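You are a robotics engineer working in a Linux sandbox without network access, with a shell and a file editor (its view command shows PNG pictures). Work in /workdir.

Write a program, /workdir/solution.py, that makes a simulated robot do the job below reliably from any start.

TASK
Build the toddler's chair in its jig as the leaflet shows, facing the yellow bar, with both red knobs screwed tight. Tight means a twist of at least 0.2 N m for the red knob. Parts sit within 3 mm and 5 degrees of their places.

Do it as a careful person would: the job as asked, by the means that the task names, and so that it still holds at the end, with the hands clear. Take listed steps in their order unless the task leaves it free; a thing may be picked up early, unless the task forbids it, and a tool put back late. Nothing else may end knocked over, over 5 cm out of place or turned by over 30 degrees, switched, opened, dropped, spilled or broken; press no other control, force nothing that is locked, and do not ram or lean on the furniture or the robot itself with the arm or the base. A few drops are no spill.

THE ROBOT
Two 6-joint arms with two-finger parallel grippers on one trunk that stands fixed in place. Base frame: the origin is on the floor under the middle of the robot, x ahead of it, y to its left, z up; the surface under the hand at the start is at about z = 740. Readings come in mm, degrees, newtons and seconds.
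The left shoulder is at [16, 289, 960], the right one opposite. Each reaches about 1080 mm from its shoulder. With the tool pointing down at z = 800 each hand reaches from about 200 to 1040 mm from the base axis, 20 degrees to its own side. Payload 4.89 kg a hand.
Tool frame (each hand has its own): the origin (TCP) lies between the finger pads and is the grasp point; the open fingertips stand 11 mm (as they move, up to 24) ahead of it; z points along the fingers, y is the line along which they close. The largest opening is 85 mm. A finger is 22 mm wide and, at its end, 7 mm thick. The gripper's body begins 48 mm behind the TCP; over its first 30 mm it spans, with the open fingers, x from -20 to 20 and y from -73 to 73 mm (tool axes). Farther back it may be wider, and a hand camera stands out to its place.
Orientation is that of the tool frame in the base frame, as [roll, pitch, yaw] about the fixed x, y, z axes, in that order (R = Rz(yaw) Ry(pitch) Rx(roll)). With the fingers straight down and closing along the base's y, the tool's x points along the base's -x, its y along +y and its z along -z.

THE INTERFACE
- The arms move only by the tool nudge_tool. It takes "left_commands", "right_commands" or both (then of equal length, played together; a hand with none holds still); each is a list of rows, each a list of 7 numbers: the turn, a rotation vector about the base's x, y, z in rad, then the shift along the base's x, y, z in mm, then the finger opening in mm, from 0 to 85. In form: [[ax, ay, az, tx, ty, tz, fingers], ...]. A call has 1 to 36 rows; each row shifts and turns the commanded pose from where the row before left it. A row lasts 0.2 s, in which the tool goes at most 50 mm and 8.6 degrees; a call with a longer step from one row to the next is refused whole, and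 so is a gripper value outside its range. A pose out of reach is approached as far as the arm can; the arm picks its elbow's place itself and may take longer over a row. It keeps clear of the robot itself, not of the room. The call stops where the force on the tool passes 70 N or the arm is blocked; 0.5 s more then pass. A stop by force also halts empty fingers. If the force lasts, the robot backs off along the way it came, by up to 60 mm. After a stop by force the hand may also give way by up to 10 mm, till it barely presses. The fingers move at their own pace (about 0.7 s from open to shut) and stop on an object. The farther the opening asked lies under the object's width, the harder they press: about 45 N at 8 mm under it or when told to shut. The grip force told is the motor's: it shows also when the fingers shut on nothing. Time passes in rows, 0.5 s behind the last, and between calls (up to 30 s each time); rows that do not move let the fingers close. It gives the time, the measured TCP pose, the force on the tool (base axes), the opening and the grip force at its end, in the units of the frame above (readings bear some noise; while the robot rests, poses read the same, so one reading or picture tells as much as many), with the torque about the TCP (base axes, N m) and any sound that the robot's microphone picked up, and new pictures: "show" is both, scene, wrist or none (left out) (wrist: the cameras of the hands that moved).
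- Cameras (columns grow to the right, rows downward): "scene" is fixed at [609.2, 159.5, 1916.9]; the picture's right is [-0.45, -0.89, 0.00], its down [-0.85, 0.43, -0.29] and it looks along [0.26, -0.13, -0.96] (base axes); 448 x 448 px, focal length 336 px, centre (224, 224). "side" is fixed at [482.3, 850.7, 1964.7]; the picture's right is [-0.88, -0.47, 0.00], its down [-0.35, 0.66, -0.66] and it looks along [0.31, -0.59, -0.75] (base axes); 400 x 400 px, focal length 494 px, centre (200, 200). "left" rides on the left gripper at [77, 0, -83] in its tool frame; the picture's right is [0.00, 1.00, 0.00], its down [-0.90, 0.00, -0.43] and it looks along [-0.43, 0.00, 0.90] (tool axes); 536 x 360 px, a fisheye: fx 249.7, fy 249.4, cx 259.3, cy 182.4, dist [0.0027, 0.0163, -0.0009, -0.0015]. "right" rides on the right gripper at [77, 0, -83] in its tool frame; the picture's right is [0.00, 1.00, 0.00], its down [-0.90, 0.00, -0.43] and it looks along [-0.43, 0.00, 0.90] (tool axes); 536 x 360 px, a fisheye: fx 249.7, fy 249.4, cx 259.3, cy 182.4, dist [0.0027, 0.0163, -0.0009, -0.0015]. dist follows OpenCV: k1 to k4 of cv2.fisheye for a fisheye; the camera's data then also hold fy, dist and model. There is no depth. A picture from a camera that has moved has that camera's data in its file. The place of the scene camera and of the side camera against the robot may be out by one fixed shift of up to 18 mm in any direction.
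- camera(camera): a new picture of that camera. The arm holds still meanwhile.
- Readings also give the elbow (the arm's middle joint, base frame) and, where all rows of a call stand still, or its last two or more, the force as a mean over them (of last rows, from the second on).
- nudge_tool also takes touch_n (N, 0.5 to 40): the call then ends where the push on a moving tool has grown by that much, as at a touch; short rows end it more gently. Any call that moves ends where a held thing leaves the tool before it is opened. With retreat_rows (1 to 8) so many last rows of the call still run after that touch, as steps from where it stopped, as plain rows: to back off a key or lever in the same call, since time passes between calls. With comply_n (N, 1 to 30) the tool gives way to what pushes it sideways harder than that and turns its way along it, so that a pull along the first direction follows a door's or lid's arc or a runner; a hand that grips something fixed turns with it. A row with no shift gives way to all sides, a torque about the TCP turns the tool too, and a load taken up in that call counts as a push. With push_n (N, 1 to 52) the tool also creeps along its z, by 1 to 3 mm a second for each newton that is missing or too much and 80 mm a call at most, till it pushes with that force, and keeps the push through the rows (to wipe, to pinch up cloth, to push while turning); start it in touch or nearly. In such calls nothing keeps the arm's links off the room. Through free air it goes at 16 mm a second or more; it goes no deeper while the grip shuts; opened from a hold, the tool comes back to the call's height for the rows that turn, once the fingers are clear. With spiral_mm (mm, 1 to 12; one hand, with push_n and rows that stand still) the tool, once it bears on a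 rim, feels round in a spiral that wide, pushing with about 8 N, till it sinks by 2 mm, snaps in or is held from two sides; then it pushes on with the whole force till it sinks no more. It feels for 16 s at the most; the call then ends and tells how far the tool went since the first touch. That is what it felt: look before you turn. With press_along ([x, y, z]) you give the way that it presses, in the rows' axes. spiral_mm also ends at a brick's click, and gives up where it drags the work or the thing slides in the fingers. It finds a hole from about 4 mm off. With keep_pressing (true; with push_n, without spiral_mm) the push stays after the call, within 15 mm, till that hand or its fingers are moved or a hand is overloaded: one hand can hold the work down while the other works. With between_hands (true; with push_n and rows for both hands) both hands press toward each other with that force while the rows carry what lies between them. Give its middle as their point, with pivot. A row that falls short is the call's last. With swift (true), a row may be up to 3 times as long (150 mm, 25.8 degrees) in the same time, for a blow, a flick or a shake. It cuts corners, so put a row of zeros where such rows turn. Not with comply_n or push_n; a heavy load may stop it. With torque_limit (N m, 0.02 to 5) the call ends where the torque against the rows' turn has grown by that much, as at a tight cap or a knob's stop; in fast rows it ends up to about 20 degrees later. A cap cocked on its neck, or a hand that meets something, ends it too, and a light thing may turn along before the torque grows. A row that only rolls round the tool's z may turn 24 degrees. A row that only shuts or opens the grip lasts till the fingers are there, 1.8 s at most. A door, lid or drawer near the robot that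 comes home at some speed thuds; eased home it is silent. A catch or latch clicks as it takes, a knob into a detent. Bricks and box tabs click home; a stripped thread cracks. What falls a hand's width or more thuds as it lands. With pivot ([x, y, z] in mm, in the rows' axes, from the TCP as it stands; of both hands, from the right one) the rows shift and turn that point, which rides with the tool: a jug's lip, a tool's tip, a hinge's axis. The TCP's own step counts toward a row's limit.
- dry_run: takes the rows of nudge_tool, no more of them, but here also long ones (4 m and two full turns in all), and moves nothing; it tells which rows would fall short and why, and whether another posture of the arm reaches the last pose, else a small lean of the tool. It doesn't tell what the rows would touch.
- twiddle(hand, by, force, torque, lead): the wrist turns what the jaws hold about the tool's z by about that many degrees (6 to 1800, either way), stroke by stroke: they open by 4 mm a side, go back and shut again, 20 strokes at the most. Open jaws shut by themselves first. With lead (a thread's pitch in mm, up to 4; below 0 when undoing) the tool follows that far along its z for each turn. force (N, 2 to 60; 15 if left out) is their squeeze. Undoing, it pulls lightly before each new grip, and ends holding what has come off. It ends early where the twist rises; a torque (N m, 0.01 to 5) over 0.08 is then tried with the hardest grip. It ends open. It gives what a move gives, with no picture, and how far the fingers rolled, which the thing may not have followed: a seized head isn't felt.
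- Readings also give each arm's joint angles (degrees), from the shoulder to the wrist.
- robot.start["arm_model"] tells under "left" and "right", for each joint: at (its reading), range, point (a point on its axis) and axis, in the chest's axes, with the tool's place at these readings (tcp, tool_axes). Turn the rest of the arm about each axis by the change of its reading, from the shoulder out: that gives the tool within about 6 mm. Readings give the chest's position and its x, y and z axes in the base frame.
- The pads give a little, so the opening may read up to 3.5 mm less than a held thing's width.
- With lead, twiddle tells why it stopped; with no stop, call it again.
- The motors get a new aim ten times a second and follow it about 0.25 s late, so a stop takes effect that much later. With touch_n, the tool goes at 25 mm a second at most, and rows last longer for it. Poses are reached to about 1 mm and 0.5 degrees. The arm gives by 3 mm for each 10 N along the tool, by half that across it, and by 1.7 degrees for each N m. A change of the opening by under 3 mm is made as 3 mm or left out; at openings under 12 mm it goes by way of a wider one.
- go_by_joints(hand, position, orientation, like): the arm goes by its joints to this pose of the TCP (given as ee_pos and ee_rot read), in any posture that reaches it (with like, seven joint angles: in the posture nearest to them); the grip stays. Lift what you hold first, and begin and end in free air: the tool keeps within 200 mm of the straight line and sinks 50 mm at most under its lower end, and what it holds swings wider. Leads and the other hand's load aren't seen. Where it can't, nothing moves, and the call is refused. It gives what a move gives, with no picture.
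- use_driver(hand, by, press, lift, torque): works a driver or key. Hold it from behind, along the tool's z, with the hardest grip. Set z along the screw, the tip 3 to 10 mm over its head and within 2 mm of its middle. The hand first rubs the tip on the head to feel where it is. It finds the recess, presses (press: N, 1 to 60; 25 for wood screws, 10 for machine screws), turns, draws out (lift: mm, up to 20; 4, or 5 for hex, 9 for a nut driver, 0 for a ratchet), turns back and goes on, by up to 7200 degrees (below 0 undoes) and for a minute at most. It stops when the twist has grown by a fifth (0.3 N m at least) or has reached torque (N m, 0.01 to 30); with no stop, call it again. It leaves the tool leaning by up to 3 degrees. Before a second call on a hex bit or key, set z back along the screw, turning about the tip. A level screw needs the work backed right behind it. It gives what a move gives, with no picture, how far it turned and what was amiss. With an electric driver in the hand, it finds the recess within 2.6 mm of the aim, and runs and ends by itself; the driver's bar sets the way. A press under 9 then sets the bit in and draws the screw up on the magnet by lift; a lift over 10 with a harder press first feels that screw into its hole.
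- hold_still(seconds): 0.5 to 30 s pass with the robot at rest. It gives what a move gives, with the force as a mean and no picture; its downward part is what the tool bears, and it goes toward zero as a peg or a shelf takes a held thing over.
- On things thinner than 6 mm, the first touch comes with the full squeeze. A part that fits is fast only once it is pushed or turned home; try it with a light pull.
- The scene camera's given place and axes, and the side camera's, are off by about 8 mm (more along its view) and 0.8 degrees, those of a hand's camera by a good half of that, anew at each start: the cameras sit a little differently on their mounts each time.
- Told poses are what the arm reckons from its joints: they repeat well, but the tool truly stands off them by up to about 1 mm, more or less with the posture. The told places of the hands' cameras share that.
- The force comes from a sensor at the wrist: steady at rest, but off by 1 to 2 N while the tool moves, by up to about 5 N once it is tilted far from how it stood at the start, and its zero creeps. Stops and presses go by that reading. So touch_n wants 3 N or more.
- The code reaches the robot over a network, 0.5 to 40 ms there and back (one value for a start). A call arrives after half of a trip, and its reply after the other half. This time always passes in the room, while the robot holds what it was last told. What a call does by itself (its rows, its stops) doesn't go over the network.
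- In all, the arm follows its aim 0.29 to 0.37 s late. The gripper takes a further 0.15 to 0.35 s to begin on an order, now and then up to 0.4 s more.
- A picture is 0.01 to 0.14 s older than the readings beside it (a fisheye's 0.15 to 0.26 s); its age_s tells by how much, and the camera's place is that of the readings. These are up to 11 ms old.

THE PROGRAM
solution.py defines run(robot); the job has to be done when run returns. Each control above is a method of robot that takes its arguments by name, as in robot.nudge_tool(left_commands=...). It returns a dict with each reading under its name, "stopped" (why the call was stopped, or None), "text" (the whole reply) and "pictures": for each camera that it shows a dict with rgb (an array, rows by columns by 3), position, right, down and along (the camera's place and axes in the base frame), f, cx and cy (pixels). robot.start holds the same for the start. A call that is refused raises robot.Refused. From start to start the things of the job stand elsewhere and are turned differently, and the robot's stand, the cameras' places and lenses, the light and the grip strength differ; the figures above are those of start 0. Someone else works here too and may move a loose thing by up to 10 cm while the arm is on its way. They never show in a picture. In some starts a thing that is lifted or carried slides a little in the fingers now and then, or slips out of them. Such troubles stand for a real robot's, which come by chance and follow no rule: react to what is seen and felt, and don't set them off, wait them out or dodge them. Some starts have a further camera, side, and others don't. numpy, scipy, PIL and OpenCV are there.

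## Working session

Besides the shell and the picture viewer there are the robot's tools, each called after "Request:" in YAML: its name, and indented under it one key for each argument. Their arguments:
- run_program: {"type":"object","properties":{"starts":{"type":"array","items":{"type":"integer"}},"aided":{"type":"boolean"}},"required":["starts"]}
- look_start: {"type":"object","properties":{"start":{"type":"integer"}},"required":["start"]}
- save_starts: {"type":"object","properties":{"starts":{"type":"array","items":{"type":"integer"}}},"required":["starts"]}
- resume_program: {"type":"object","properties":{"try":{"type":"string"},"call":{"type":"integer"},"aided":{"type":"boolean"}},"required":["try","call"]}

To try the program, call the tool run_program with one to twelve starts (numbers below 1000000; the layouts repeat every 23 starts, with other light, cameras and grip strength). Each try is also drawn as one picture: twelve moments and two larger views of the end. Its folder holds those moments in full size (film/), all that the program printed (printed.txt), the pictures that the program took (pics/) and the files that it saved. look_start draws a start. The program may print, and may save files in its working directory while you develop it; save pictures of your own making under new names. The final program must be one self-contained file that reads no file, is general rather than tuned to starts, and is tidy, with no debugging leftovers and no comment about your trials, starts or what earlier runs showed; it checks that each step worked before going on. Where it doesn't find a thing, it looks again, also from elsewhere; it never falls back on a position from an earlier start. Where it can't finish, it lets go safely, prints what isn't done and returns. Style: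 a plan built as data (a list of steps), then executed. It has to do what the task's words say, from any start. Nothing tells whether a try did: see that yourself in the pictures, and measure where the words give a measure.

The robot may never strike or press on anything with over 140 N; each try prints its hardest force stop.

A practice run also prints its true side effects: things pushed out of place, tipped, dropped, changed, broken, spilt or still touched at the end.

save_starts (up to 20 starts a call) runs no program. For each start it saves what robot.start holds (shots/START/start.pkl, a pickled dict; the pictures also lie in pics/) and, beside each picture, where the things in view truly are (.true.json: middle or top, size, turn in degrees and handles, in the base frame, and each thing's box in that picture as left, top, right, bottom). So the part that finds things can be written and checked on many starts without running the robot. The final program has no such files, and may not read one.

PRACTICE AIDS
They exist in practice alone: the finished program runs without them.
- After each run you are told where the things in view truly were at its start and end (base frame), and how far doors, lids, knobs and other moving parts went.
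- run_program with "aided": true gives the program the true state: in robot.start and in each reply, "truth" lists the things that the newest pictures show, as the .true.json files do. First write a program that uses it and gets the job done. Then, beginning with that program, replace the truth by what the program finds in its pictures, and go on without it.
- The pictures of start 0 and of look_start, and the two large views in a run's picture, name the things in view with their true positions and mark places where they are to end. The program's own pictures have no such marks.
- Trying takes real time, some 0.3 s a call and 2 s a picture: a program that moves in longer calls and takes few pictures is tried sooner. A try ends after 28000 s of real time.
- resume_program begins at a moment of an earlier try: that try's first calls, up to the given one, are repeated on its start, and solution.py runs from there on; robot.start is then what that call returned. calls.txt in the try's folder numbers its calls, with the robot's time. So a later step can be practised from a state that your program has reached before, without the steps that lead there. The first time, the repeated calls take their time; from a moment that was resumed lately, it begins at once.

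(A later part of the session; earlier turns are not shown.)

```bash
cd /workdir && cat src/g_plan.py src/h_cell.py
```

```text
# ---------------------------------------------------------------------------
# Planning: routes, and by which hand and grasp a part gets where
# ---------------------------------------------------------------------------

MARGIN, HOVER, STANDOFF = 16.0, 14.0, 60.0
SCOOP_ROOM = Shape([box((-300, -110), 110, (-22, 60))])
APPROACH = ((0, 1.2), (6, 3.5), (16, 3.5), (30, 4), (45, 5), (STANDOFF, 7))


def moved(poses, by):
    result = np.array(poses, float)
    result[..., :3, 3] += by
    return result


def arm_at(hand, tool, opening):
    """The gripper and the links of an arm, as things."""
    return [Thing("gripper", np.eye(4), gripper_shape(round(opening)), hand),
            Thing("links", np.eye(4), Postures(hand, tool).shape())]


class Room:
    """What one hand has to stay clear of: the loose things, and the other arm with its load at some poses of its tool."""

    def __init__(self, hand, things, other_tools=(), other_opening=85):
        self.hand = hand
        self.solids = Solids([(thing, thing.pose) for thing in things if thing.hand is None])
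        loads = [thing for thing in things if thing.hand == other(hand)]
        self.other_arm = Solids([(thing, tool @ thing.pose if thing.hand else thing.pose) for tool in other_tools
                                 for thing in arm_at(other(hand), tool, other_opening) + loads])

    def clearances(self, poses, opening, load=None, spare=0.0):
        """How far gripper, load and arm stay from everything at each pose, up to MARGIN; negative out of reach."""
        result = np.where(Postures(self.hand, poses).spare > spare, MARGIN, -999.0)
        reached, gripper = np.flatnonzero(result > 0), gripper_shape(round(opening)).body
        for start in range(0, len(reached), 150):
            which = reached[start:start + 150]
            arm, gaps = Postures(self.hand, poses[which]), []
            for solids, extra in ((self.solids, 0), (self.other_arm, 20)):
                gaps += [solids.clearances(gripper, poses[which], MARGIN + extra) - extra,
                         arm.clearances(solids, MARGIN + extra) - extra]
                if load:
                    gaps.append(solids.clearances(load.shape.body, poses[which] @ load.pose, MARGIN + extra) - extra)
            result[which] = np.min(gaps, 0)
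        return result

    def access(self, poses, grasps, part, rise=0.0):
        """For tool poses at a part: how easily open fingers get in and out (-inf for not at all), and the way out.

        With rise, the shut fingers also have to come down from that high.
        """
        flat, own = poses.reshape(-1, 4, 4), Solids([(part, part.pose)])
        ease, ways = np.full(len(flat), -np.inf), np.zeros((len(flat), 3))
        usable = np.flatnonzero(self.clearances(flat, grasps.width, spare=3) > 1.2)
        for height in np.linspace(0, rise, 4)[1:] if rise else ():
            usable = usable[self.clearances(moved(flat[usable], height * UP), grasps.width, spare=3) > 3]
        back = -flat[:, :3, 2]
        for way in (back, np.tile(UP, (len(flat), 1)), unit(back * (1, 1, 0))):
            live, total = usable[np.isinf(ease[usable]) & (np.linalg.norm(way[usable], axis=1) > 0.5)], np.zeros(len(flat))
            for distance, margin in APPROACH:
                there = moved(flat[live], distance * way[live])
                gaps = self.clearances(there, grasps.opening)
                total[live] += gaps
                live = live[(gaps > margin) & (own.clearances(gripper_shape(grasps.opening).body, there, 2) > 0.5)]
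            ease[live], ways[live] = 1.5 * total[live] / (MARGIN * len(APPROACH)), way[live]
        spare = np.minimum(Postures(self.hand, flat).spare, Postures(self.hand, moved(flat, rise * UP)).spare)
        ease += 1.5 * np.sqrt(np.clip(spare, 0, 50) / 50) + 0.2 * dot(flat[:, :3, 2], unit((flat[:, :3, 3] - SHOULDER[self.hand]) * (1, 1, 0)))
        return ease.reshape(poses.shape[:-2]), ways.reshape(poses.shape[:-2] + (3,))

    def route(self, start, goal, opening, load=None, persist=True):
        """Tool poses of a free way from start to goal, or None. Near its ends the way may be as tight as they are."""
        ends = np.array([start, goal])
        at_ends = self.clearances(ends, opening, load, spare=-30)
        least_spare = min(0, Postures(self.hand, ends).spare.min() - 1)

        def free(poses):
            away = np.linalg.norm(poses[None, :, :3, 3] - ends[:, None, :3, 3], axis=2)
            needed = (at_ends[:, None] - 1.2 + 0.15 * np.maximum(away - 40, 0)).min(0)
            return self.clearances(poses, opening, load, least_spare) > np.minimum(needed, MARGIN - 1)

        halfway = between(start, goal, 0.5)[0]
        attitudes = (start, goal, halfway, halfway @ ROLLS[1], tool_pose((0, 0, 0), 0, 30))
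        nodes = [moved(end, (-back, 0, up)) for end in ends for back in (0, 70, 170)
                 for up in (0, 40, 100, 170, 260) if back or up]
        nodes += [moved(end, -80 * end[:3, 2]) for end in ends]
        nodes += [frame((x, y, z), pose[:3, :3]) for pose in attitudes for y in ends[:, 1, 3]
                  for x, z in ((650, 1000), (680, 1150))]
        path = lazy_path([start, *nodes, goal], free)
        winding = None if path or not persist else explored(start, goal, free)
        return path or winding and (lazy_path(winding, free) or winding)


def travel_costs(starts, ends):
    """Infinite for about half a turn, of which it is not clear which way round it goes."""
    angle = np.arccos(np.clip((np.einsum("aij,bij->ab", starts[:, :3, :3], ends[:, :3, :3]) - 1) / 2, -1, 1))
    distance = np.linalg.norm(starts[:, None, :3, 3] - ends[:, :3, 3], axis=2)
    return np.where(angle < 2.95, distance + 120 * angle + 25, np.inf)


def lazy_path(nodes, free):
    """The shortest way from the first node to the last over the others, testing only the stretches that it tries."""
    nodes = np.array([nodes[0], *itertools.compress(nodes[1:-1], free(np.array(nodes))[1:]), nodes[-1]])
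    costs, last, tested = travel_costs(nodes, nodes), len(nodes) - 1, set()
    for _ in range(250):
        before, path = dijkstra(costs, indices=last, return_predecessors=True)[1], [0]
        if before[0] < 0:
            break
        while path[-1] != last:
            path.append(before[path[-1]])
        for a, b in without(zip(path, path[1:]), *tested):
            if not all(free(line(nodes[a], nodes[b], *pace)).all() for pace in ((40, 15), (7, 3))):
                costs[a, b] = costs[b, a] = np.inf
                break
            tested.add((a, b))
        else:
            return list(nodes[path])
    return None


def explored(start, goal, free):
    """Some free way from start to goal, found by two random trees that grow till they meet, or None."""
    rng, trees = np.random.default_rng(0), ([[start]], [[goal]])
    for count in range(700):
        first_tree, second_tree = trees[count % 2], trees[1 - count % 2]
        origin = first_tree[rng.integers(len(first_tree))][-1]
        step = rng.uniform(0.2, 1.5) * rng.normal((-30, 0, 30, 0, 0, 0), spreads(80, 80, 60, 15, 15, 25))
        aim = about(origin[:3, 3], twist(step)) @ origin
        for tree in (first_tree, second_tree):
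            branch = tree[travel_costs(np.array([branch[-1] for branch in tree]), aim[None]).argmin()]
            way = line(branch[-1], aim, 7, 3)
            reached = np.append(free(way[1:]), False).argmin()
            if reached < min(2, len(way) - 1):
                break
            aim = way[reached]
            tree.append(branch + [aim])
        else:
            if reached == len(way) - 1:
                return trees[0][-1] + trees[1][-1][-2::-1]
    return None


class Transfer:
    """How one hand takes a part at a pose, where it brings it, and the transfer that holds it out to that hand."""

    def __init__(self, hand, part, pose, grasps, index, way, goal, score, source=None):
        self.hand, self.part, self.pose, self.grasps, self.way = hand, part, pose, grasps, way
        self.entry, self.shut, self.hold = grasps.entries[index], grasps.shuts[index], grasps.poses[index]
        self.row, self.goal, self.score, self.source = index[0], goal, score, source


def is_pinned(part, things):
    """Whether a bar or a peg lies on the part."""
    parts = Solids([(thing, thing.pose) for thing in things if thing.kind in BARS + PEGS and not thing.hand])
    gaps = parts.clearances(part.shape.body, np.array([moved(part.pose, height * UP) for height in (0, 8, 16)]), 0)
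    return gaps[1:].min() < gaps[0] - 3


class Transfers:
    """All ways to take a part where it lies, or where a source holds it out."""

    def __init__(self, part, things, source=None):
        self.part, self.things, self.source, self.takings = part, without(things, part), source, {}
        self.rooms = {hand: Room(hand, self.things) for hand in HANDS}
        self.pose, self.taking_rooms = part.pose, {} if is_pinned(part, self.things) else self.rooms
        if source:
            taker, tool = other(source.hand), source.goal @ source.hold
            room = Room(taker, self.things, [tool, tool @ shift(z=-STANDOFF)], source.grasps.opening)
            self.pose, self.taking_rooms = source.goal, {taker: room}

    def choices(self, *styles):
        return [(hand, grasps) for grasps in grasps_of(self.part.kind) for hand in self.taking_rooms
                if grasps.style in styles]

    def taking(self, hand, grasps):
        """The grasps that can be had, the best first, with their ease and way in each turn."""
        if (hand, grasps) not in self.takings:
            ease, ways = self.taking_rooms[hand].access(self.pose @ grasps.entries, grasps, Thing(self.part.kind, self.pose))
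            if grasps.style == "skewed" and self.part.kind != "knob":
                for index in zip(*np.nonzero(np.isfinite(ease))):
                    swung = moved(self.pose @ grasps.entries[index] @ inverse(grasps.poses[index]), 4 * UP)
                    if self.rooms[hand].solids.clearances(self.part.shape.body, swung[None], 2)[0] < 2:
                        ease[index] = -np.inf
            ease -= grasps.costs[:, None]
            rows = np.argsort(-ease.max(1))[:np.isfinite(ease).any(1).sum()]
            self.takings[hand, grasps] = rows, ease[rows], ways[rows]
        return self.takings[hand, grasps]

    def by(self, hand, grasps, goal, rise, most=None):
        """The best transfer with the most so many best of these grasps, or None."""
        rows, taking, ways = (column[:most] for column in self.taking(hand, grasps))
        starts, ends = self.pose @ grasps.poses[rows], goal @ grasps.poses[rows]
        leaving = self.rooms[hand].access(ends, grasps, Thing(self.part.kind, goal), rise)[0]
        alike = np.einsum("naij,nbij->nab", starts[..., :3, :3], ends[..., :3, :3])
        scores = taking[:, :, None] + leaving[:, None, :] + 0.2 * alike
        if not np.isfinite(scores).any():
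            return None
        n, a, b = np.unravel_index(scores.argmax(), scores.shape)
        spun = ends[n, b] @ inverse(grasps.poses[rows[n], a])
        return Transfer(hand, self.part, self.pose, grasps, (rows[n], a), ways[n, a], spun, scores.max(), self.source)

    def to_place(self, goal, rise):
        """The best transfer that is fit to put the part in at the goal, coming down from rise above it, or None."""
        choices = self.choices("plain") if self.source else self.choices("plain", "scoop")
        return best_of(self.by(hand, grasps, goal, rise) for hand, grasps in choices if grasps.fits)

    def to_table(self, spot):
        """The best transfer to a spot on the table by the surest style of grasp that allows one, or None."""
        transfers = (best_of(self.by(*choice, spot, HOVER, 60) for choice in self.choices(style))
                     for style in ("plain", "rough", "skewed"))
        return next(filter(None, transfers), None)

    def easiest(self):
        """The easiest way to take the part, with no goal."""
        return best_of(Transfer(hand, self.part, self.pose, grasps, (rows[0], ease[0].argmax()), ways[0, ease[0].argmax()],
                                None, ease[0].max())
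                       for hand, grasps in self.choices("plain", "scoop", "rough", "skewed")
                       for rows, ease, ways in [self.taking(hand, grasps)] if len(rows))

    def offers(self):
        """Transfers, picked at random, that hold the part out over the table towards the other hand."""
        rng, middle = np.random.default_rng(0), self.part.shape.body.middle
        choices = [choice for choice in self.choices("plain", "scoop") if len(self.taking(*choice)[0])]
        for _ in range(1500 if choices else 0):
            hand, grasps = choices[rng.integers(len(choices))]
            rows, ease, ways = self.taking(hand, grasps)
            n = int(len(rows) * rng.random() ** 2)
            index, attitude = (rows[n], ease[n].argmax()), rng.uniform((0, 20, -180), (110, 110, 180))
            shown = tool_pose((0, 0, 0), attitude[0] * (-1 if hand == "left" else 1), *attitude[1:]) @ inverse(grasps.poses[index])
            shown = moved(shown, rng.uniform((670, -250, 930), (760, 250, 1120)) - apply(shown, middle))
            tools = shown @ grasps.poses[index] @ np.array([shift(), shift(z=-STANDOFF)])
            load = Thing(self.part.kind, inverse(grasps.poses[index]))
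            if self.rooms[hand].clearances(tools, grasps.opening, load, spare=30).min() >= MARGIN:
                yield Transfer(hand, self.part, self.pose, grasps, index, ways[n, index[1]], shown, ease[n].max())

    def by_both_hands(self, goal, rise):
        """A transfer to a place for which one hand passes the part to the other, or None."""
        onward = (Transfers(self.part, self.things, offer).to_place(goal, rise) for offer in self.offers())
        found = itertools.islice(filter(None, itertools.islice(onward, 250)), 12)
        return max(found, key=lambda transfer: transfer.score + transfer.source.score, default=None)


def best_of(transfers):
    return max(filter(None, transfers), key=lambda transfer: transfer.score, default=None)


def first(things, kind):
    return next(thing for thing in things if thing.kind == kind)


def staging_spots(kind, tip, things):
    """Free poses for a part on the table, unlike each other, the roomiest near the jig's front first."""
    table, jig, body = first(things, "table"), first(things, "jig"), SHAPES[kind].body
    low, high, rest = table.shape.skin.min(0), table.shape.skin.max(0), resting(kind, tip, TABLE_Z)
    places = itertools.product(np.arange(low[0] + 35, 1000, 20), np.arange(low[1] + 110, high[1] - 110, 35), (0,))
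    yaws = range(0, 360 // SYMMETRY[kind] if tip[2, 2] > 0.99 else 360, 30)
    spots = np.array([frame(place) @ turn("z", yaw) @ rest for place in places for yaw in yaws])
    solids = Solids([(thing, thing.pose) for thing in without(things, table) if not thing.hand])
    gaps = np.concatenate([solids.clearances(body, spots[k:k + 200], 45) for k in range(0, len(spots), 200)])
    front = (body.centres @ spots[:, 0, :3].T - body.radii[:, None]).min(0) + spots[:, 0, 3]
    costs = np.linalg.norm(spots[:, :2, 3] - (690, jig.pose[1, 3] - 120), axis=1) - 6 * gaps - 3 * np.minimum(front - low[0], 60)
    spots = spots[[k for k in np.argsort(costs) if gaps[k] > 18 and front[k] > low[0] + 5]]
    while len(spots):
        yield spots[0]
        spots = spots[np.linalg.norm(spots[:, :3] @ (100, 0, 0, 0) - spots[0, :3] @ (100, 0, 0, 0), axis=1)
                      + np.linalg.norm(spots[:, :3, 3] - spots[0, :3, 3], axis=1) > 85]


def tips_for(part):
    """The attitudes in which to set a part down, the best first; a peg is laid flat."""
    if part.kind in PEGS:
        return TIPS[part.kind][1:]
    return sorted(TIPS[part.kind], key=lambda tip: -tip[2, :3] @ part.pose[2, :3])


def staging(part, things, later, goal, rise):
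    """A transfer that sets the part down on the table so that it can go on to the goal among the later things."""
    transfers, choices = Transfers(part, things), []
    seats = [seat for seat in things if seat.kind == "seat" and seat.pose[2, 3] < TABLE_Z + 60]
    taken = without(things + later, part) + [Thing("room", seat.pose, SCOOP_ROOM) for seat in seats]
    for tip in tips_for(part) if transfers.easiest() and part.kind != "seat" else ():
        for spot in itertools.islice(staging_spots(part.kind, tip, taken), 30):
            transfer = transfers.to_table(spot)
            onward = transfer and Transfers(Thing(part.kind, transfer.goal), without(later, part)).to_place(goal, rise)
            if onward:
                choices.append((transfer.score + onward.score, transfer))
            if len(choices) == 4:
                break
        if choices:
            return max(choices, key=lambda choice: choice[0])[1]
    return None


def blockers(part, things, loose):
    """As few as possible of the nearby loose things without which the part could be taken."""
    middle, gone = pivot_of(part)[:3, 3], []
    for thing in sorted(without(loose, part), key=lambda thing: np.linalg.norm(pivot_of(thing)[:3, 3] - middle))[:8]:
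        gone.append(thing)
        if Transfers(part, without(things, *gone)).easiest():
            for spared in gone[:-1]:
                if Transfers(part, without(things, *without(gone, spared))).easiest():
                    gone.remove(spared)
            return gone
    return []


# ---------------------------------------------------------------------------
# The robot: readings, moves and pictures
# ---------------------------------------------------------------------------

class Mishap(Exception):
    """Something did not go as planned."""


class Cell:
    def __init__(self, robot):
        self.robot, self.reply = robot, robot.start
        self.aims = {hand: self.tool(hand) for hand in HANDS}
        self.openings = {hand: min(85.0, self.gap(hand)) for hand in HANDS}
        self.cameras, self.last_views, self.heard_a_fall = {hand: Camera() for hand in HANDS}, {}, False

    def listen(self, reply):
        self.heard_a_fall |= "thud" in str(reply.get("heard"))
        return reply

    def tool(self, hand):
        axes = Rotation.from_euler("xyz", self.reply[hand + "_ee_rot"], degrees=True).as_matrix()
        return frame(self.reply[hand + "_ee_pos"], axes)

    def gap(self, hand):
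        return max(0.0, self.reply[hand + "_finger_gap"])

    def torque_about(self, hand, point):
        """The torque on the tool about the upright axis through a point."""
        lever = self.tool(hand)[:3, 3] - point
        return self.reply[hand + "_ft_torque"][2] + np.cross(lever, self.reply[hand + "_contact_force"])[2] / 1000

    def play(self, hand, poses, **options):
        """Send the tool through the poses, one a row; returns why it stopped early, if it did."""
        for start in range(0, len(poses), 36):
            chunk = poses[start:start + 36]
            rows = [[*rotation_between(a, b).tolist(), *(b - a)[:3, 3].tolist(), float(self.openings[hand])]
                    for a, b in zip([self.aims[hand], *chunk], chunk)]
            try:
                self.reply = self.listen(self.robot.nudge_tool(**{hand + "_commands": rows}, **options))
            except self.robot.Refused as refusal:
                raise Mishap(f"a move was refused: {refusal}") from refusal
            distance, angle = gap_between(self.tool(hand), chunk[-1])
            stopped = self.reply["stopped"] or (distance > 12 or angle > 5) and "the arm fell short"
            self.aims[hand] = self.tool(hand) if stopped else chunk[-1]
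            if stopped and "left the tool" in stopped:
                raise Mishap("the part slipped out of the fingers")
            if stopped:
                return stopped
        return None

    def settle(self, hand):
        """Count further moves from where the tool truly stands; it has to be in free air."""
        self.aims[hand] = self.tool(hand)

    def glide(self, hand, goal, pace=1.0):
        """Go straight to the goal through free air, starting and ending gently."""
        distance, angle = gap_between(self.aims[hand], goal)
        count = 1 + math.ceil(max(distance / 30, angle / 5.3) / pace)
        shares = (1 - np.cos(np.linspace(0, math.pi, count + 1)[1:])) / 2
        stopped = self.play(hand, between(self.aims[hand], goal, [*shares, 1]))
        if stopped:
            raise Mishap(stopped)
        self.settle(hand)

    def feel(self, hand, goal, force, step=1.0):
        """Go slowly towards the goal till a touch of that force; returns how far before the goal that came."""
        touched = self.play(hand, line(self.aims[hand], goal, step, 1.0)[1:], touch_n=force)
        return gap_between(self.tool(hand), goal)[0] if touched else 0.0

    def wait(self):
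        """Let all that is falling or rolling come to rest."""
        self.reply, self.heard_a_fall = self.robot.hold_still(seconds=3), False

    def grip(self, hand, opening):
        if opening != self.openings[hand]:
            self.openings[hand] = opening
            self.play(hand, [self.aims[hand]])

    def arms(self, tools):
        return [thing for hand in HANDS for thing in arm_at(hand, tools[hand], self.gap(hand))]

    def look(self, *hands):
        """Views of this moment by the cameras of these hands."""
        tools, offsets = {hand: self.tool(hand) for hand in HANDS}, {hand: Offset() for hand in HANDS}
        for hand in hands:
            picture = self.listen(self.robot.camera(camera=hand))["pictures"][hand]
            self.last_views[hand] = View(picture, hand, self.cameras[hand], tools, offsets, self.arms(tools))
        if self.heard_a_fall:
            raise Mishap("something was heard to fall")
        return [self.last_views[hand] for hand in hands]
```

```bash
cd /workdir && cat src/f_grasp.py src/d_arm.py src/b_parts.py
```

```text
# ---------------------------------------------------------------------------
# Grasps: tool poses in the frame of a part
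# ---------------------------------------------------------------------------

ROLLS, SKEWS = (turn("z", 0), turn("z", 180)), (-32, -18, 18, 32)


class Grasps:
    """Grasps across one width, each in all turns that the part's symmetry allows.

    rated holds (cost, pose), and where they differ from that pose, where the fingers shut and where they come in.
    Only those that fit are firm enough to put the part in its place. Rough and skewed grasps reach farther, and turn
    the part as the fingers shut; a scoop slides one finger under the part and lifts it before they shut.
    """

    def __init__(self, kind, width, opening, rated, fits=False, style="plain"):
        self.width, self.opening, self.fits, self.style = width, opening, fits, style
        self.poses, self.shuts, self.entries = (np.array([spins(kind) @ row[min(column, len(row) - 1)] for row in rated])
                                                for column in (1, 2, 3))
        self.costs = np.array([row[0] for row in rated], float)


def by_tips(point, width, tilt, roll):
    """The tool, leaning along x, with the lowest corners of its pads at the height of the point."""
    tips = np.add(point, 11 * abs(math.sin(math.radians(tilt))) * UP)
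    return tool_pose(tips, 0, tilt, roll) @ shift(z=-pad_tip(width))


def peg_grasps(kind, width, heights, best_tilt):
    """Near its top: deep in the fingers, or so shallow that the tips clear a table on which the peg lies."""
    rated = []
    for (rank, z), tilt, roll in itertools.product(enumerate(heights), (30, 40, 50, 60, 75, 90), (0, 180)):
        cost, pose = 0.3 * rank + abs(tilt - best_tilt) / 30 + roll / 150, tool_pose((0, 0, z), 0, tilt, roll)
        corner = width / 2 - 2.3 - 11 * math.cos(math.radians(tilt))
        rated += [(cost, pose @ shift(z=-6)), (cost + 1.5, shift(corner) @ pose @ shift(z=-pad_tip(width)))]
    return Grasps(kind, width, round(width) + 14, rated, fits=True)


def lying_grasps(kind, width, floors, places, fits=False, skews=(0,)):
    """From above, across a long part that lies on one of the floors: poses under its middle with x along it."""
    rated = [(abs(x) / 30 + abs(tilt) / 60 + flip / 900 + abs(skew) / 20 + (kind in BARS and floor[2, 2] < 0.5),
              floor @ shift(x) @ hold, floor @ shift(x) @ turn("z", skew) @ hold)
             for floor, x, skew, flip in itertools.product(floors, places, skews, (0, 180))
             for tilt in ((40, 52) if skew else (0, 15, 30, 45, 55, 64))
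             for hold in [by_tips((0, 0, 2.5), width, tilt, flip)]]
    if any(skews):
        return Grasps(kind, width, 80, rated, style="skewed")
    return Grasps(kind, width, round(width) + (16 if kind in BARS else 14), rated, fits)


def bar_grasps(kind, near, far):
    """Across a bar's width or its height, from either face, at places near its middle and far from it."""
    _, width, height = np.ptp(SHAPES[kind].skin, axis=0)
    near, far = (sorted({sign * x for x in places for sign in (-1, 1)}) for places in (near, far))
    families = [rough_grasps(kind, near + far)]
    for across, deep, rolls in ((width, height, (0, 180)), (height, width, (90, 270))):
        floors = [shift(z=height / 2) @ turn("x", roll) @ shift(z=-deep / 2) for roll in rolls]
        families += [lying_grasps(kind, across, floors, near, fits=True), lying_grasps(kind, across, floors, far),
                     lying_grasps(kind, across, floors, near, skews=SKEWS)]
    return families


def fallen_peg_grasps(kind, width, middle, places):
    floors = [shift(width / 2, 0, middle) @ turn("y", -90) @ roll for roll in ROLLS]
    return [lying_grasps(kind, width, floors, places), lying_grasps(kind, width, floors, places[:3], skews=SKEWS)]


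def rough_grasps(kind, places):
    """Grasps that lean sideways over a bar that is too far off for others."""
    _, width, height = np.ptp(SHAPES[kind].skin, axis=0)
    rated, opening = [], round(width) + 18
    for x, tilt, flip, side, leaning, skew in itertools.product(
            places, (0, 20, 40, 55), (0, 180), (-1, 1), (6, 10, 13, 17, 21, 28, 35), (0, 12)):
        pose = turn("z", side * skew) @ turn("x", side * leaning) @ tool_pose((0, 0, 0), 0, tilt, flip)
        corners = apply(pose, [(u, v * (gap / 2 + thick), pad_tip(gap)) for gap, thick in ((width, 0), (opening, 7))
                               for v in (-1, 1) for u in (-11, 11)])
        pads = corners[:4].reshape(2, 2, 3)
        middle, rise = pads[np.arange(2), pads[..., 2].argmin(1)], 1.8 - corners[:, 2].min()
        if middle[:, 2].max() + rise < height - 3.5 and (tilt or not skew):
            rated.append((2 + abs(x) / 80 + tilt / 100 + leaning / 10 + skew / 12,
                          by_tips((x, 0, middle[:, 2].mean() + rise), width, tilt, flip),
                          shift(x - pads[..., 0].mean(), -middle[:, 1].mean(), rise) @ pose))
    return Grasps(kind, width, opening, rated, style="rough")


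def seat_grasps():
    """At any edge, the front first: at its middle, or beside that and slanting, which keeps the wrist off the table."""
    sagging, entry = tool_pose((-113, 0, 8), 0, 92, 90), tool_pose((-102, 0, 17.5), 0, 64, 90)
    lifted, rated = shift(5, 0, 45) @ about((-113, 0, 0.5), turn("y", -12)) @ entry, []
    for quarters, side, roll in itertools.product(range(4), (0, 1, -1), ROLLS):
        spot = turn("z", 90 * quarters) @ shift(-6 * (quarters % 2), 38 * side)
        slant = about((0, 0, 14), turn("y", -22 * side)) @ roll
        rated.append((quarters % 2 + (quarters == 2) + 0.3 * (side == 0),
                      *(spot @ pose @ slant for pose in (sagging, lifted, entry))))
    return [Grasps("seat", 16, 40, rated, fits=True, style="scoop"),
            Grasps("seat", 16, 40, [row[:2] for row in rated], fits=True)]


def knob_grasps():
    """Deep ones for a knob that stands upright, which also serve to turn it; shallow ones from all round; any at all."""
    upright = [(abs(tilt - 53) / 15, by_tips((4 + 11 * math.cos(math.radians(tilt)), 0, 2.2), 27, tilt, 0))
               for tilt in (45, 53, 60, 66)]
    others = [(2.5 + abs(tilt - 60) / 60 + roll / 150 - depth / 10,
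               tool_pose((0, 0, z), 0, tilt, roll) @ shift(z=depth - pad_tip(27)))
              for tilt, roll, z, depth in itertools.product(range(15, 181, 15), (0, 180), (8.5, 12), (4.5, 7.5))]
    askew = [(4, tool_pose((0, 0, 12), 0, tilt, roll) @ shift(z=3.5 - pad_tip(27)))
             for tilt, roll in itertools.product(range(15, 180, 15), range(0, 360, 15))]
    return [Grasps("knob", 27, 39, upright, fits=True), Grasps("knob", 27, 39, others, fits=True),
            Grasps("knob", 27, 48, askew, style="skewed")]


@functools.lru_cache(maxsize=None)
def grasps_of(kind):
    return {"seat": seat_grasps, "knob": knob_grasps,
            "side": lambda: bar_grasps(kind, (24, 45), (70,)),
            "cross": lambda: bar_grasps(kind, (0, 30, 55), (102, 111)),
            "rail": lambda: bar_grasps(kind, (0, 22, 45), (70, 100)),
            "leg": lambda: [peg_grasps(kind, 22, (116, 98), 40), *fallen_peg_grasps(kind, 22, 92, (0, 22, -22)),
                            *fallen_peg_grasps(kind, 28, 25, (0, 12, -12))[:1]],
            "post": lambda: [peg_grasps(kind, 22, (146, 128), 50), *fallen_peg_grasps(kind, 22, 90, (0, 28, -28, 56, -56))],
            "spindle": lambda: [peg_grasps(kind, 17.6, (112, 135), 50),
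                                *fallen_peg_grasps(kind, 17.6, 90, (0, 28, -28, 55, -55))]}[kind]()


# ---------------------------------------------------------------------------
# The arms: where their links lie for a pose of the tool
# ---------------------------------------------------------------------------

SHOULDER = {"left": np.array([60.0, 420.0, 960.0]), "right": np.array([60.0, -420.0, 960.0])}
UPPER_ARM, FOREARM, WRIST_OFFSET, WRIST_LINK, TOOL_LENGTH = 425.0, 392.0, 134.0, 100.0, 242.0


class Postures:
    """The arm of one hand at each of several tool poses; spare is positive where the pose is within reach."""

    def __init__(self, hand, poses):
        poses = np.asarray(poses).reshape(-1, 4, 4)
        side, shoulder = (1 if hand == "left" else -1), SHOULDER[hand]
        x, z = poses[:, :3, 0], poses[:, :3, 2]
        wrist = poses[:, :3, 3] - TOOL_LENGTH * z
        out = wrist - shoulder
        radius = np.maximum(np.hypot(out[:, 0], out[:, 1]), WRIST_OFFSET + 1)
        swing = np.arctan2(out[:, 1], out[:, 0]) + side * np.arcsin(WRIST_OFFSET / radius)
        ahead = np.c_[np.cos(swing), np.sin(swing), np.zeros(len(swing))]
        normal = np.cross(UP, ahead)
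        hinge = unit(np.cross(z, normal))
        bend = wrist - WRIST_LINK * hinge
        forearm_end = bend + side * WRIST_OFFSET * normal
        forward, rise = dot(forearm_end - shoulder, ahead), forearm_end[:, 2] - shoulder[2]
        stretch = np.hypot(forward, rise)
        cosine = (stretch ** 2 + UPPER_ARM ** 2 - FOREARM ** 2) / (2 * stretch * UPPER_ARM)
        upper = np.arctan2(forward, rise) - np.arccos(np.clip(cosine, -1, 1))
        elbow = shoulder + UPPER_ARM * (np.sin(upper)[:, None] * ahead + np.cos(upper)[:, None] * UP)
        pitch = np.degrees(np.arctan2(dot(forearm_end - elbow, ahead), (forearm_end - elbow)[:, 2]) % (2 * math.pi)
                           + np.arctan2(hinge[:, 2], dot(hinge, ahead)))
        sideways = np.degrees(np.arcsin(np.clip(side * dot(z, normal), -1, 1)))
        roll = np.degrees(np.arccos(np.clip(dot(-hinge, x), -1, 1)))
        self.spare = np.min([UPPER_ARM + FOREARM - 4 - stretch, stretch - 280, radius - 260, 3 * (168 - roll),
                             4 * (54 - sideways), 4 * (72 + sideways), 3 * (pitch + 55), 3 * (269 - pitch)], 0)
        inward = -side * normal
        self.links = [(shoulder + 138 * inward, elbow + 138 * inward, 62), (elbow, elbow + 138 * inward, 62),
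                      (elbow, forearm_end, 44), (forearm_end - 45 * inward, bend, 57),
                      (bend - 15 * hinge, wrist, 45), (wrist - 20 * z, wrist + 60 * z, 42)]

    def clearances(self, solids, limit):
        """How far the links from the elbow on stay from the solids at each pose, up to limit."""
        result = np.full(len(self.spare), float(limit))
        for start, end, radius in self.links[1:]:
            length = np.linalg.norm(end[0] - start[0])
            near = (solids.distances((start + end) / 2) < length / 2 + radius + limit).any(1)
            if near.any():
                balls = start + np.linspace(0, 1, 2 + int(length / 25))[:, None, None] * (end - start)
                gaps = solids.distances(balls.reshape(-1, 3), near).min(0).reshape(balls.shape[:2])
                result = np.minimum(result, gaps.min(0) - radius)
        return result

    def shape(self):
        """The links at the first pose."""
        solids = []
        for start, end, radius in self.links:
            z = unit(end[0] - start[0])
            x = unit(np.cross(z, (0.3, 0.5, 0.8)))
            pose = frame((start[0] + end[0]) / 2, np.c_[x, np.cross(z, x), z])
            solids.append(Solid(pose, (radius, radius, np.linalg.norm(end[0] - start[0]) / 2 + 0.7 * radius), ROBOT, True))
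        return Shape(solids)


# ---------------------------------------------------------------------------
# The kit. Each part has z up and its origin in the middle of its underside.
# The jig's x points from the yellow bar to the chair's back.
# ---------------------------------------------------------------------------

TABLE_Z = 740.0
LEG_SPOTS = [(70, 85), (70, -85), (-70, 85), (-70, -85)]
BACK_X, POST_Y, SPINDLE_Y = 101.0, (96.0, -96.0), (48.0, 0.0, -48.0)
SEAT_X = 10.0
RACK_SOCKETS = ([("leg", shift(-36, y, 8)) for y in (130, 64, -2, -68)]
                + [("post", shift(36, y, 7)) for y in (130, 64)]
                + [("spindle", shift(36, y, 7)) for y in (-7, -69, -131)])


def bore(diameter, z, at=(0, 0)):
    return rod(diameter, z, at, HOLE)


SHAPES = {
    "leaflet": Shape([Solid(turn("y", 30) @ shift(1.5, 0, 153), (1.5, 215, 153), WHITE),
                      Solid(turn("y", 30) @ shift(1.3, 0, 153), (1.5, 200, 138), UNKNOWN, edges=False),
                      box((2, 150), 426, (0, 1), WHITE, False)]),
    "jig": Shape([box(200, 236, (0, 26), GREY), box((-116, -100), 120, (0, 28), YELLOW)],
                 [bore(29, (6, 26), at) for at in LEG_SPOTS]),
    "rack": Shape([box((-60, 59), (-160, 156), (0, 22), WHITE), box((-118, -60), (-160, -108), (0, 22), WHITE)]),
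    "stand": Shape([box(174, (44, 58), (0, 22), WHITE), box(174, (-58, -44), (0, 22), WHITE),
                    box(60, 88, (0, 3), METAL, False)]),
    "leg": Shape([rod(28, (0, 50)), rod(22, (50, 133.5)), rod(15, (133.5, 149.5))]),
    "side": Shape([box(180, 36, (0, 8)), box((12.5, 90), 36, (8, 16)), box((-90, -12.5), 36, (8, 16))],
                  [bore(23, (0, 16), (x, 0)) for x in (-70, 70)]),
    "cross": Shape([box(226, 24, (8, 16)), box(133, 24, (0, 8)), box((103.5, 113), 24, (0, 8)),
                    box((-113, -103.5), 24, (0, 8))]),
    "seat": Shape([box(220, 232, (0, 16))],
                  [bore(15.5, (0, 16), (x - SEAT_X, y)) for x, y in LEG_SPOTS]
                  + [bore(10.4, (0, 16), (BACK_X - SEAT_X, y)) for y in SPINDLE_Y]
                  + [Solid(shift(BACK_X - SEAT_X, y, 8), (7.4, 7.4, 8), HOLE) for y in POST_Y]),
    "post": Shape([box(11, 11, (0, 2.5), edges=False), box(14, 14, (2.5, 15)), box(22, 22, (15, 165)),
                   rod(13, (165, 197)), rod(5.5, (197, 211), material=METAL)]),
    "spindle": Shape([rod(6, (0, 180), edges=False), rod(10, (2.5, 177.5)), rod(15.4, (15, 165)),
                      rod(17, (40, 140), edges="sides"), rod(17.8, (65, 115), edges="sides")]),
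    "rail": Shape([box(232, 24, (0, 34))],
                  [bore(14, (0, 34), (x, 0)) for x in POST_Y] + [bore(11, (0, 15), (x, 0)) for x in SPINDLE_Y]),
    "knob": Shape([rod(19, (0, 3), material=RED), rod(27, (3, 18), material=RED),
                   rod(21, (18, 21.5), material=RED), rod(15, (21.5, 25), material=RED)], [bore(14, (0, 3))]),
}
KIT = {"seat": 1, "leg": 4, "post": 2, "spindle": 3, "side": 2, "cross": 1, "rail": 1, "knob": 2}
PEGS, BARS = ("leg", "post", "spindle"), ("side", "cross", "rail")
SYMMETRY = {"leg": 24, "side": 2, "cross": 2, "seat": 1, "spindle": 24, "post": 4, "rail": 2, "knob": 24}

# The attitudes in which each part can rest, the usual one first.
TIPS = {kind: [turn("x", angle) for angle in angles] for kind, angles in {
    "leg": (0, 92), "post": (0, 90), "spindle": (0, 90), "side": (0, 180, 90), "cross": (0, 180, 90),
    "rail": (0, 90, 180), "seat": (0,), "knob": (0, 180, 139, 90)}.items()}


def materials_of(kind):
    material = SHAPES[kind].solids[0].material
    return (WHITE, WOOD) if material == WHITE else (material,)


@functools.lru_cache(maxsize=None)
def spins(kind):
    """The turns about its z that leave a part as it is."""
    return np.array([turn("z", 360 * k / SYMMETRY[kind]) for k in range(SYMMETRY[kind])])


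def misplacement(kind, pose, goal):
    """Distance and angle by which a part is off a goal, whichever of its like turns it has."""
    middle = frame(SHAPES[kind].body.middle)
    is_round = SYMMETRY[kind] > 4
    angle = lean(inverse(goal) @ pose) if is_round else min(gap_between(pose, goal @ spin)[1] for spin in spins(kind))
    return gap_between(pose @ middle, goal @ middle)[0], angle


def pad_tip(opening):
    """How far the fingertips stand ahead of the TCP."""
    return math.sqrt(57.15 ** 2 - (opening / 2 - 5.3) ** 2) - 32.6


def link(start, end, width, side):
    """A gripper link between two (y, z) points of the tool frame."""
    (y0, z0), (y1, z1) = start, end
    slope = math.degrees(math.atan2(z1 - z0, side * (y1 - y0)))
    pose = shift(0, side * (y0 + y1) / 2, (z0 + z1) / 2) @ turn("x", slope)
    return Solid(pose, (width / 2, math.hypot(y1 - y0, z1 - z0) / 2 + 4, 6.5), ROBOT)


@functools.lru_cache(maxsize=None)
def gripper_shape(opening):
    """The gripper with its camera, in the tool frame."""
    y, tip = opening / 2, pad_tip(opening)
    heel, openings = tip - 37.5, (0, 25, 40, 85)
    knuckle = np.interp(opening, openings, (56, 61, 62.5, 63)), -np.interp(opening, openings, (67, 74, 78, 90))
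    solids = [box(36, 44, (-70, -48), ROBOT), box(40, 86, (-105, -64), ROBOT), rod(76, (-200, -104), material=ROBOT),
              box((-57, -30), 34, (-125, -83), ROBOT),
              Solid(shift(82, 0, -100) @ turn("y", -25), (14, 17, 13), ROBOT),
              Solid(shift(53, 0, -118) @ turn("y", -25), (18, 12, 5), ROBOT)]
    for side in (-1, 1):
        solids += [box(22, (side * y, side * (y + 7)), (heel, tip), ROBOT),
                   box(20, (side * (y + 7), side * (y + 13)), (heel, tip - 6), ROBOT),
                   link((y + 7, heel - 4), (y + 27, heel - 12), 29, side),
                   link((y + 27, heel - 12), knuckle, 29, side), link((y + 7, heel - 7), (13, -85), 40, side)]
    return Shape(solids)
```

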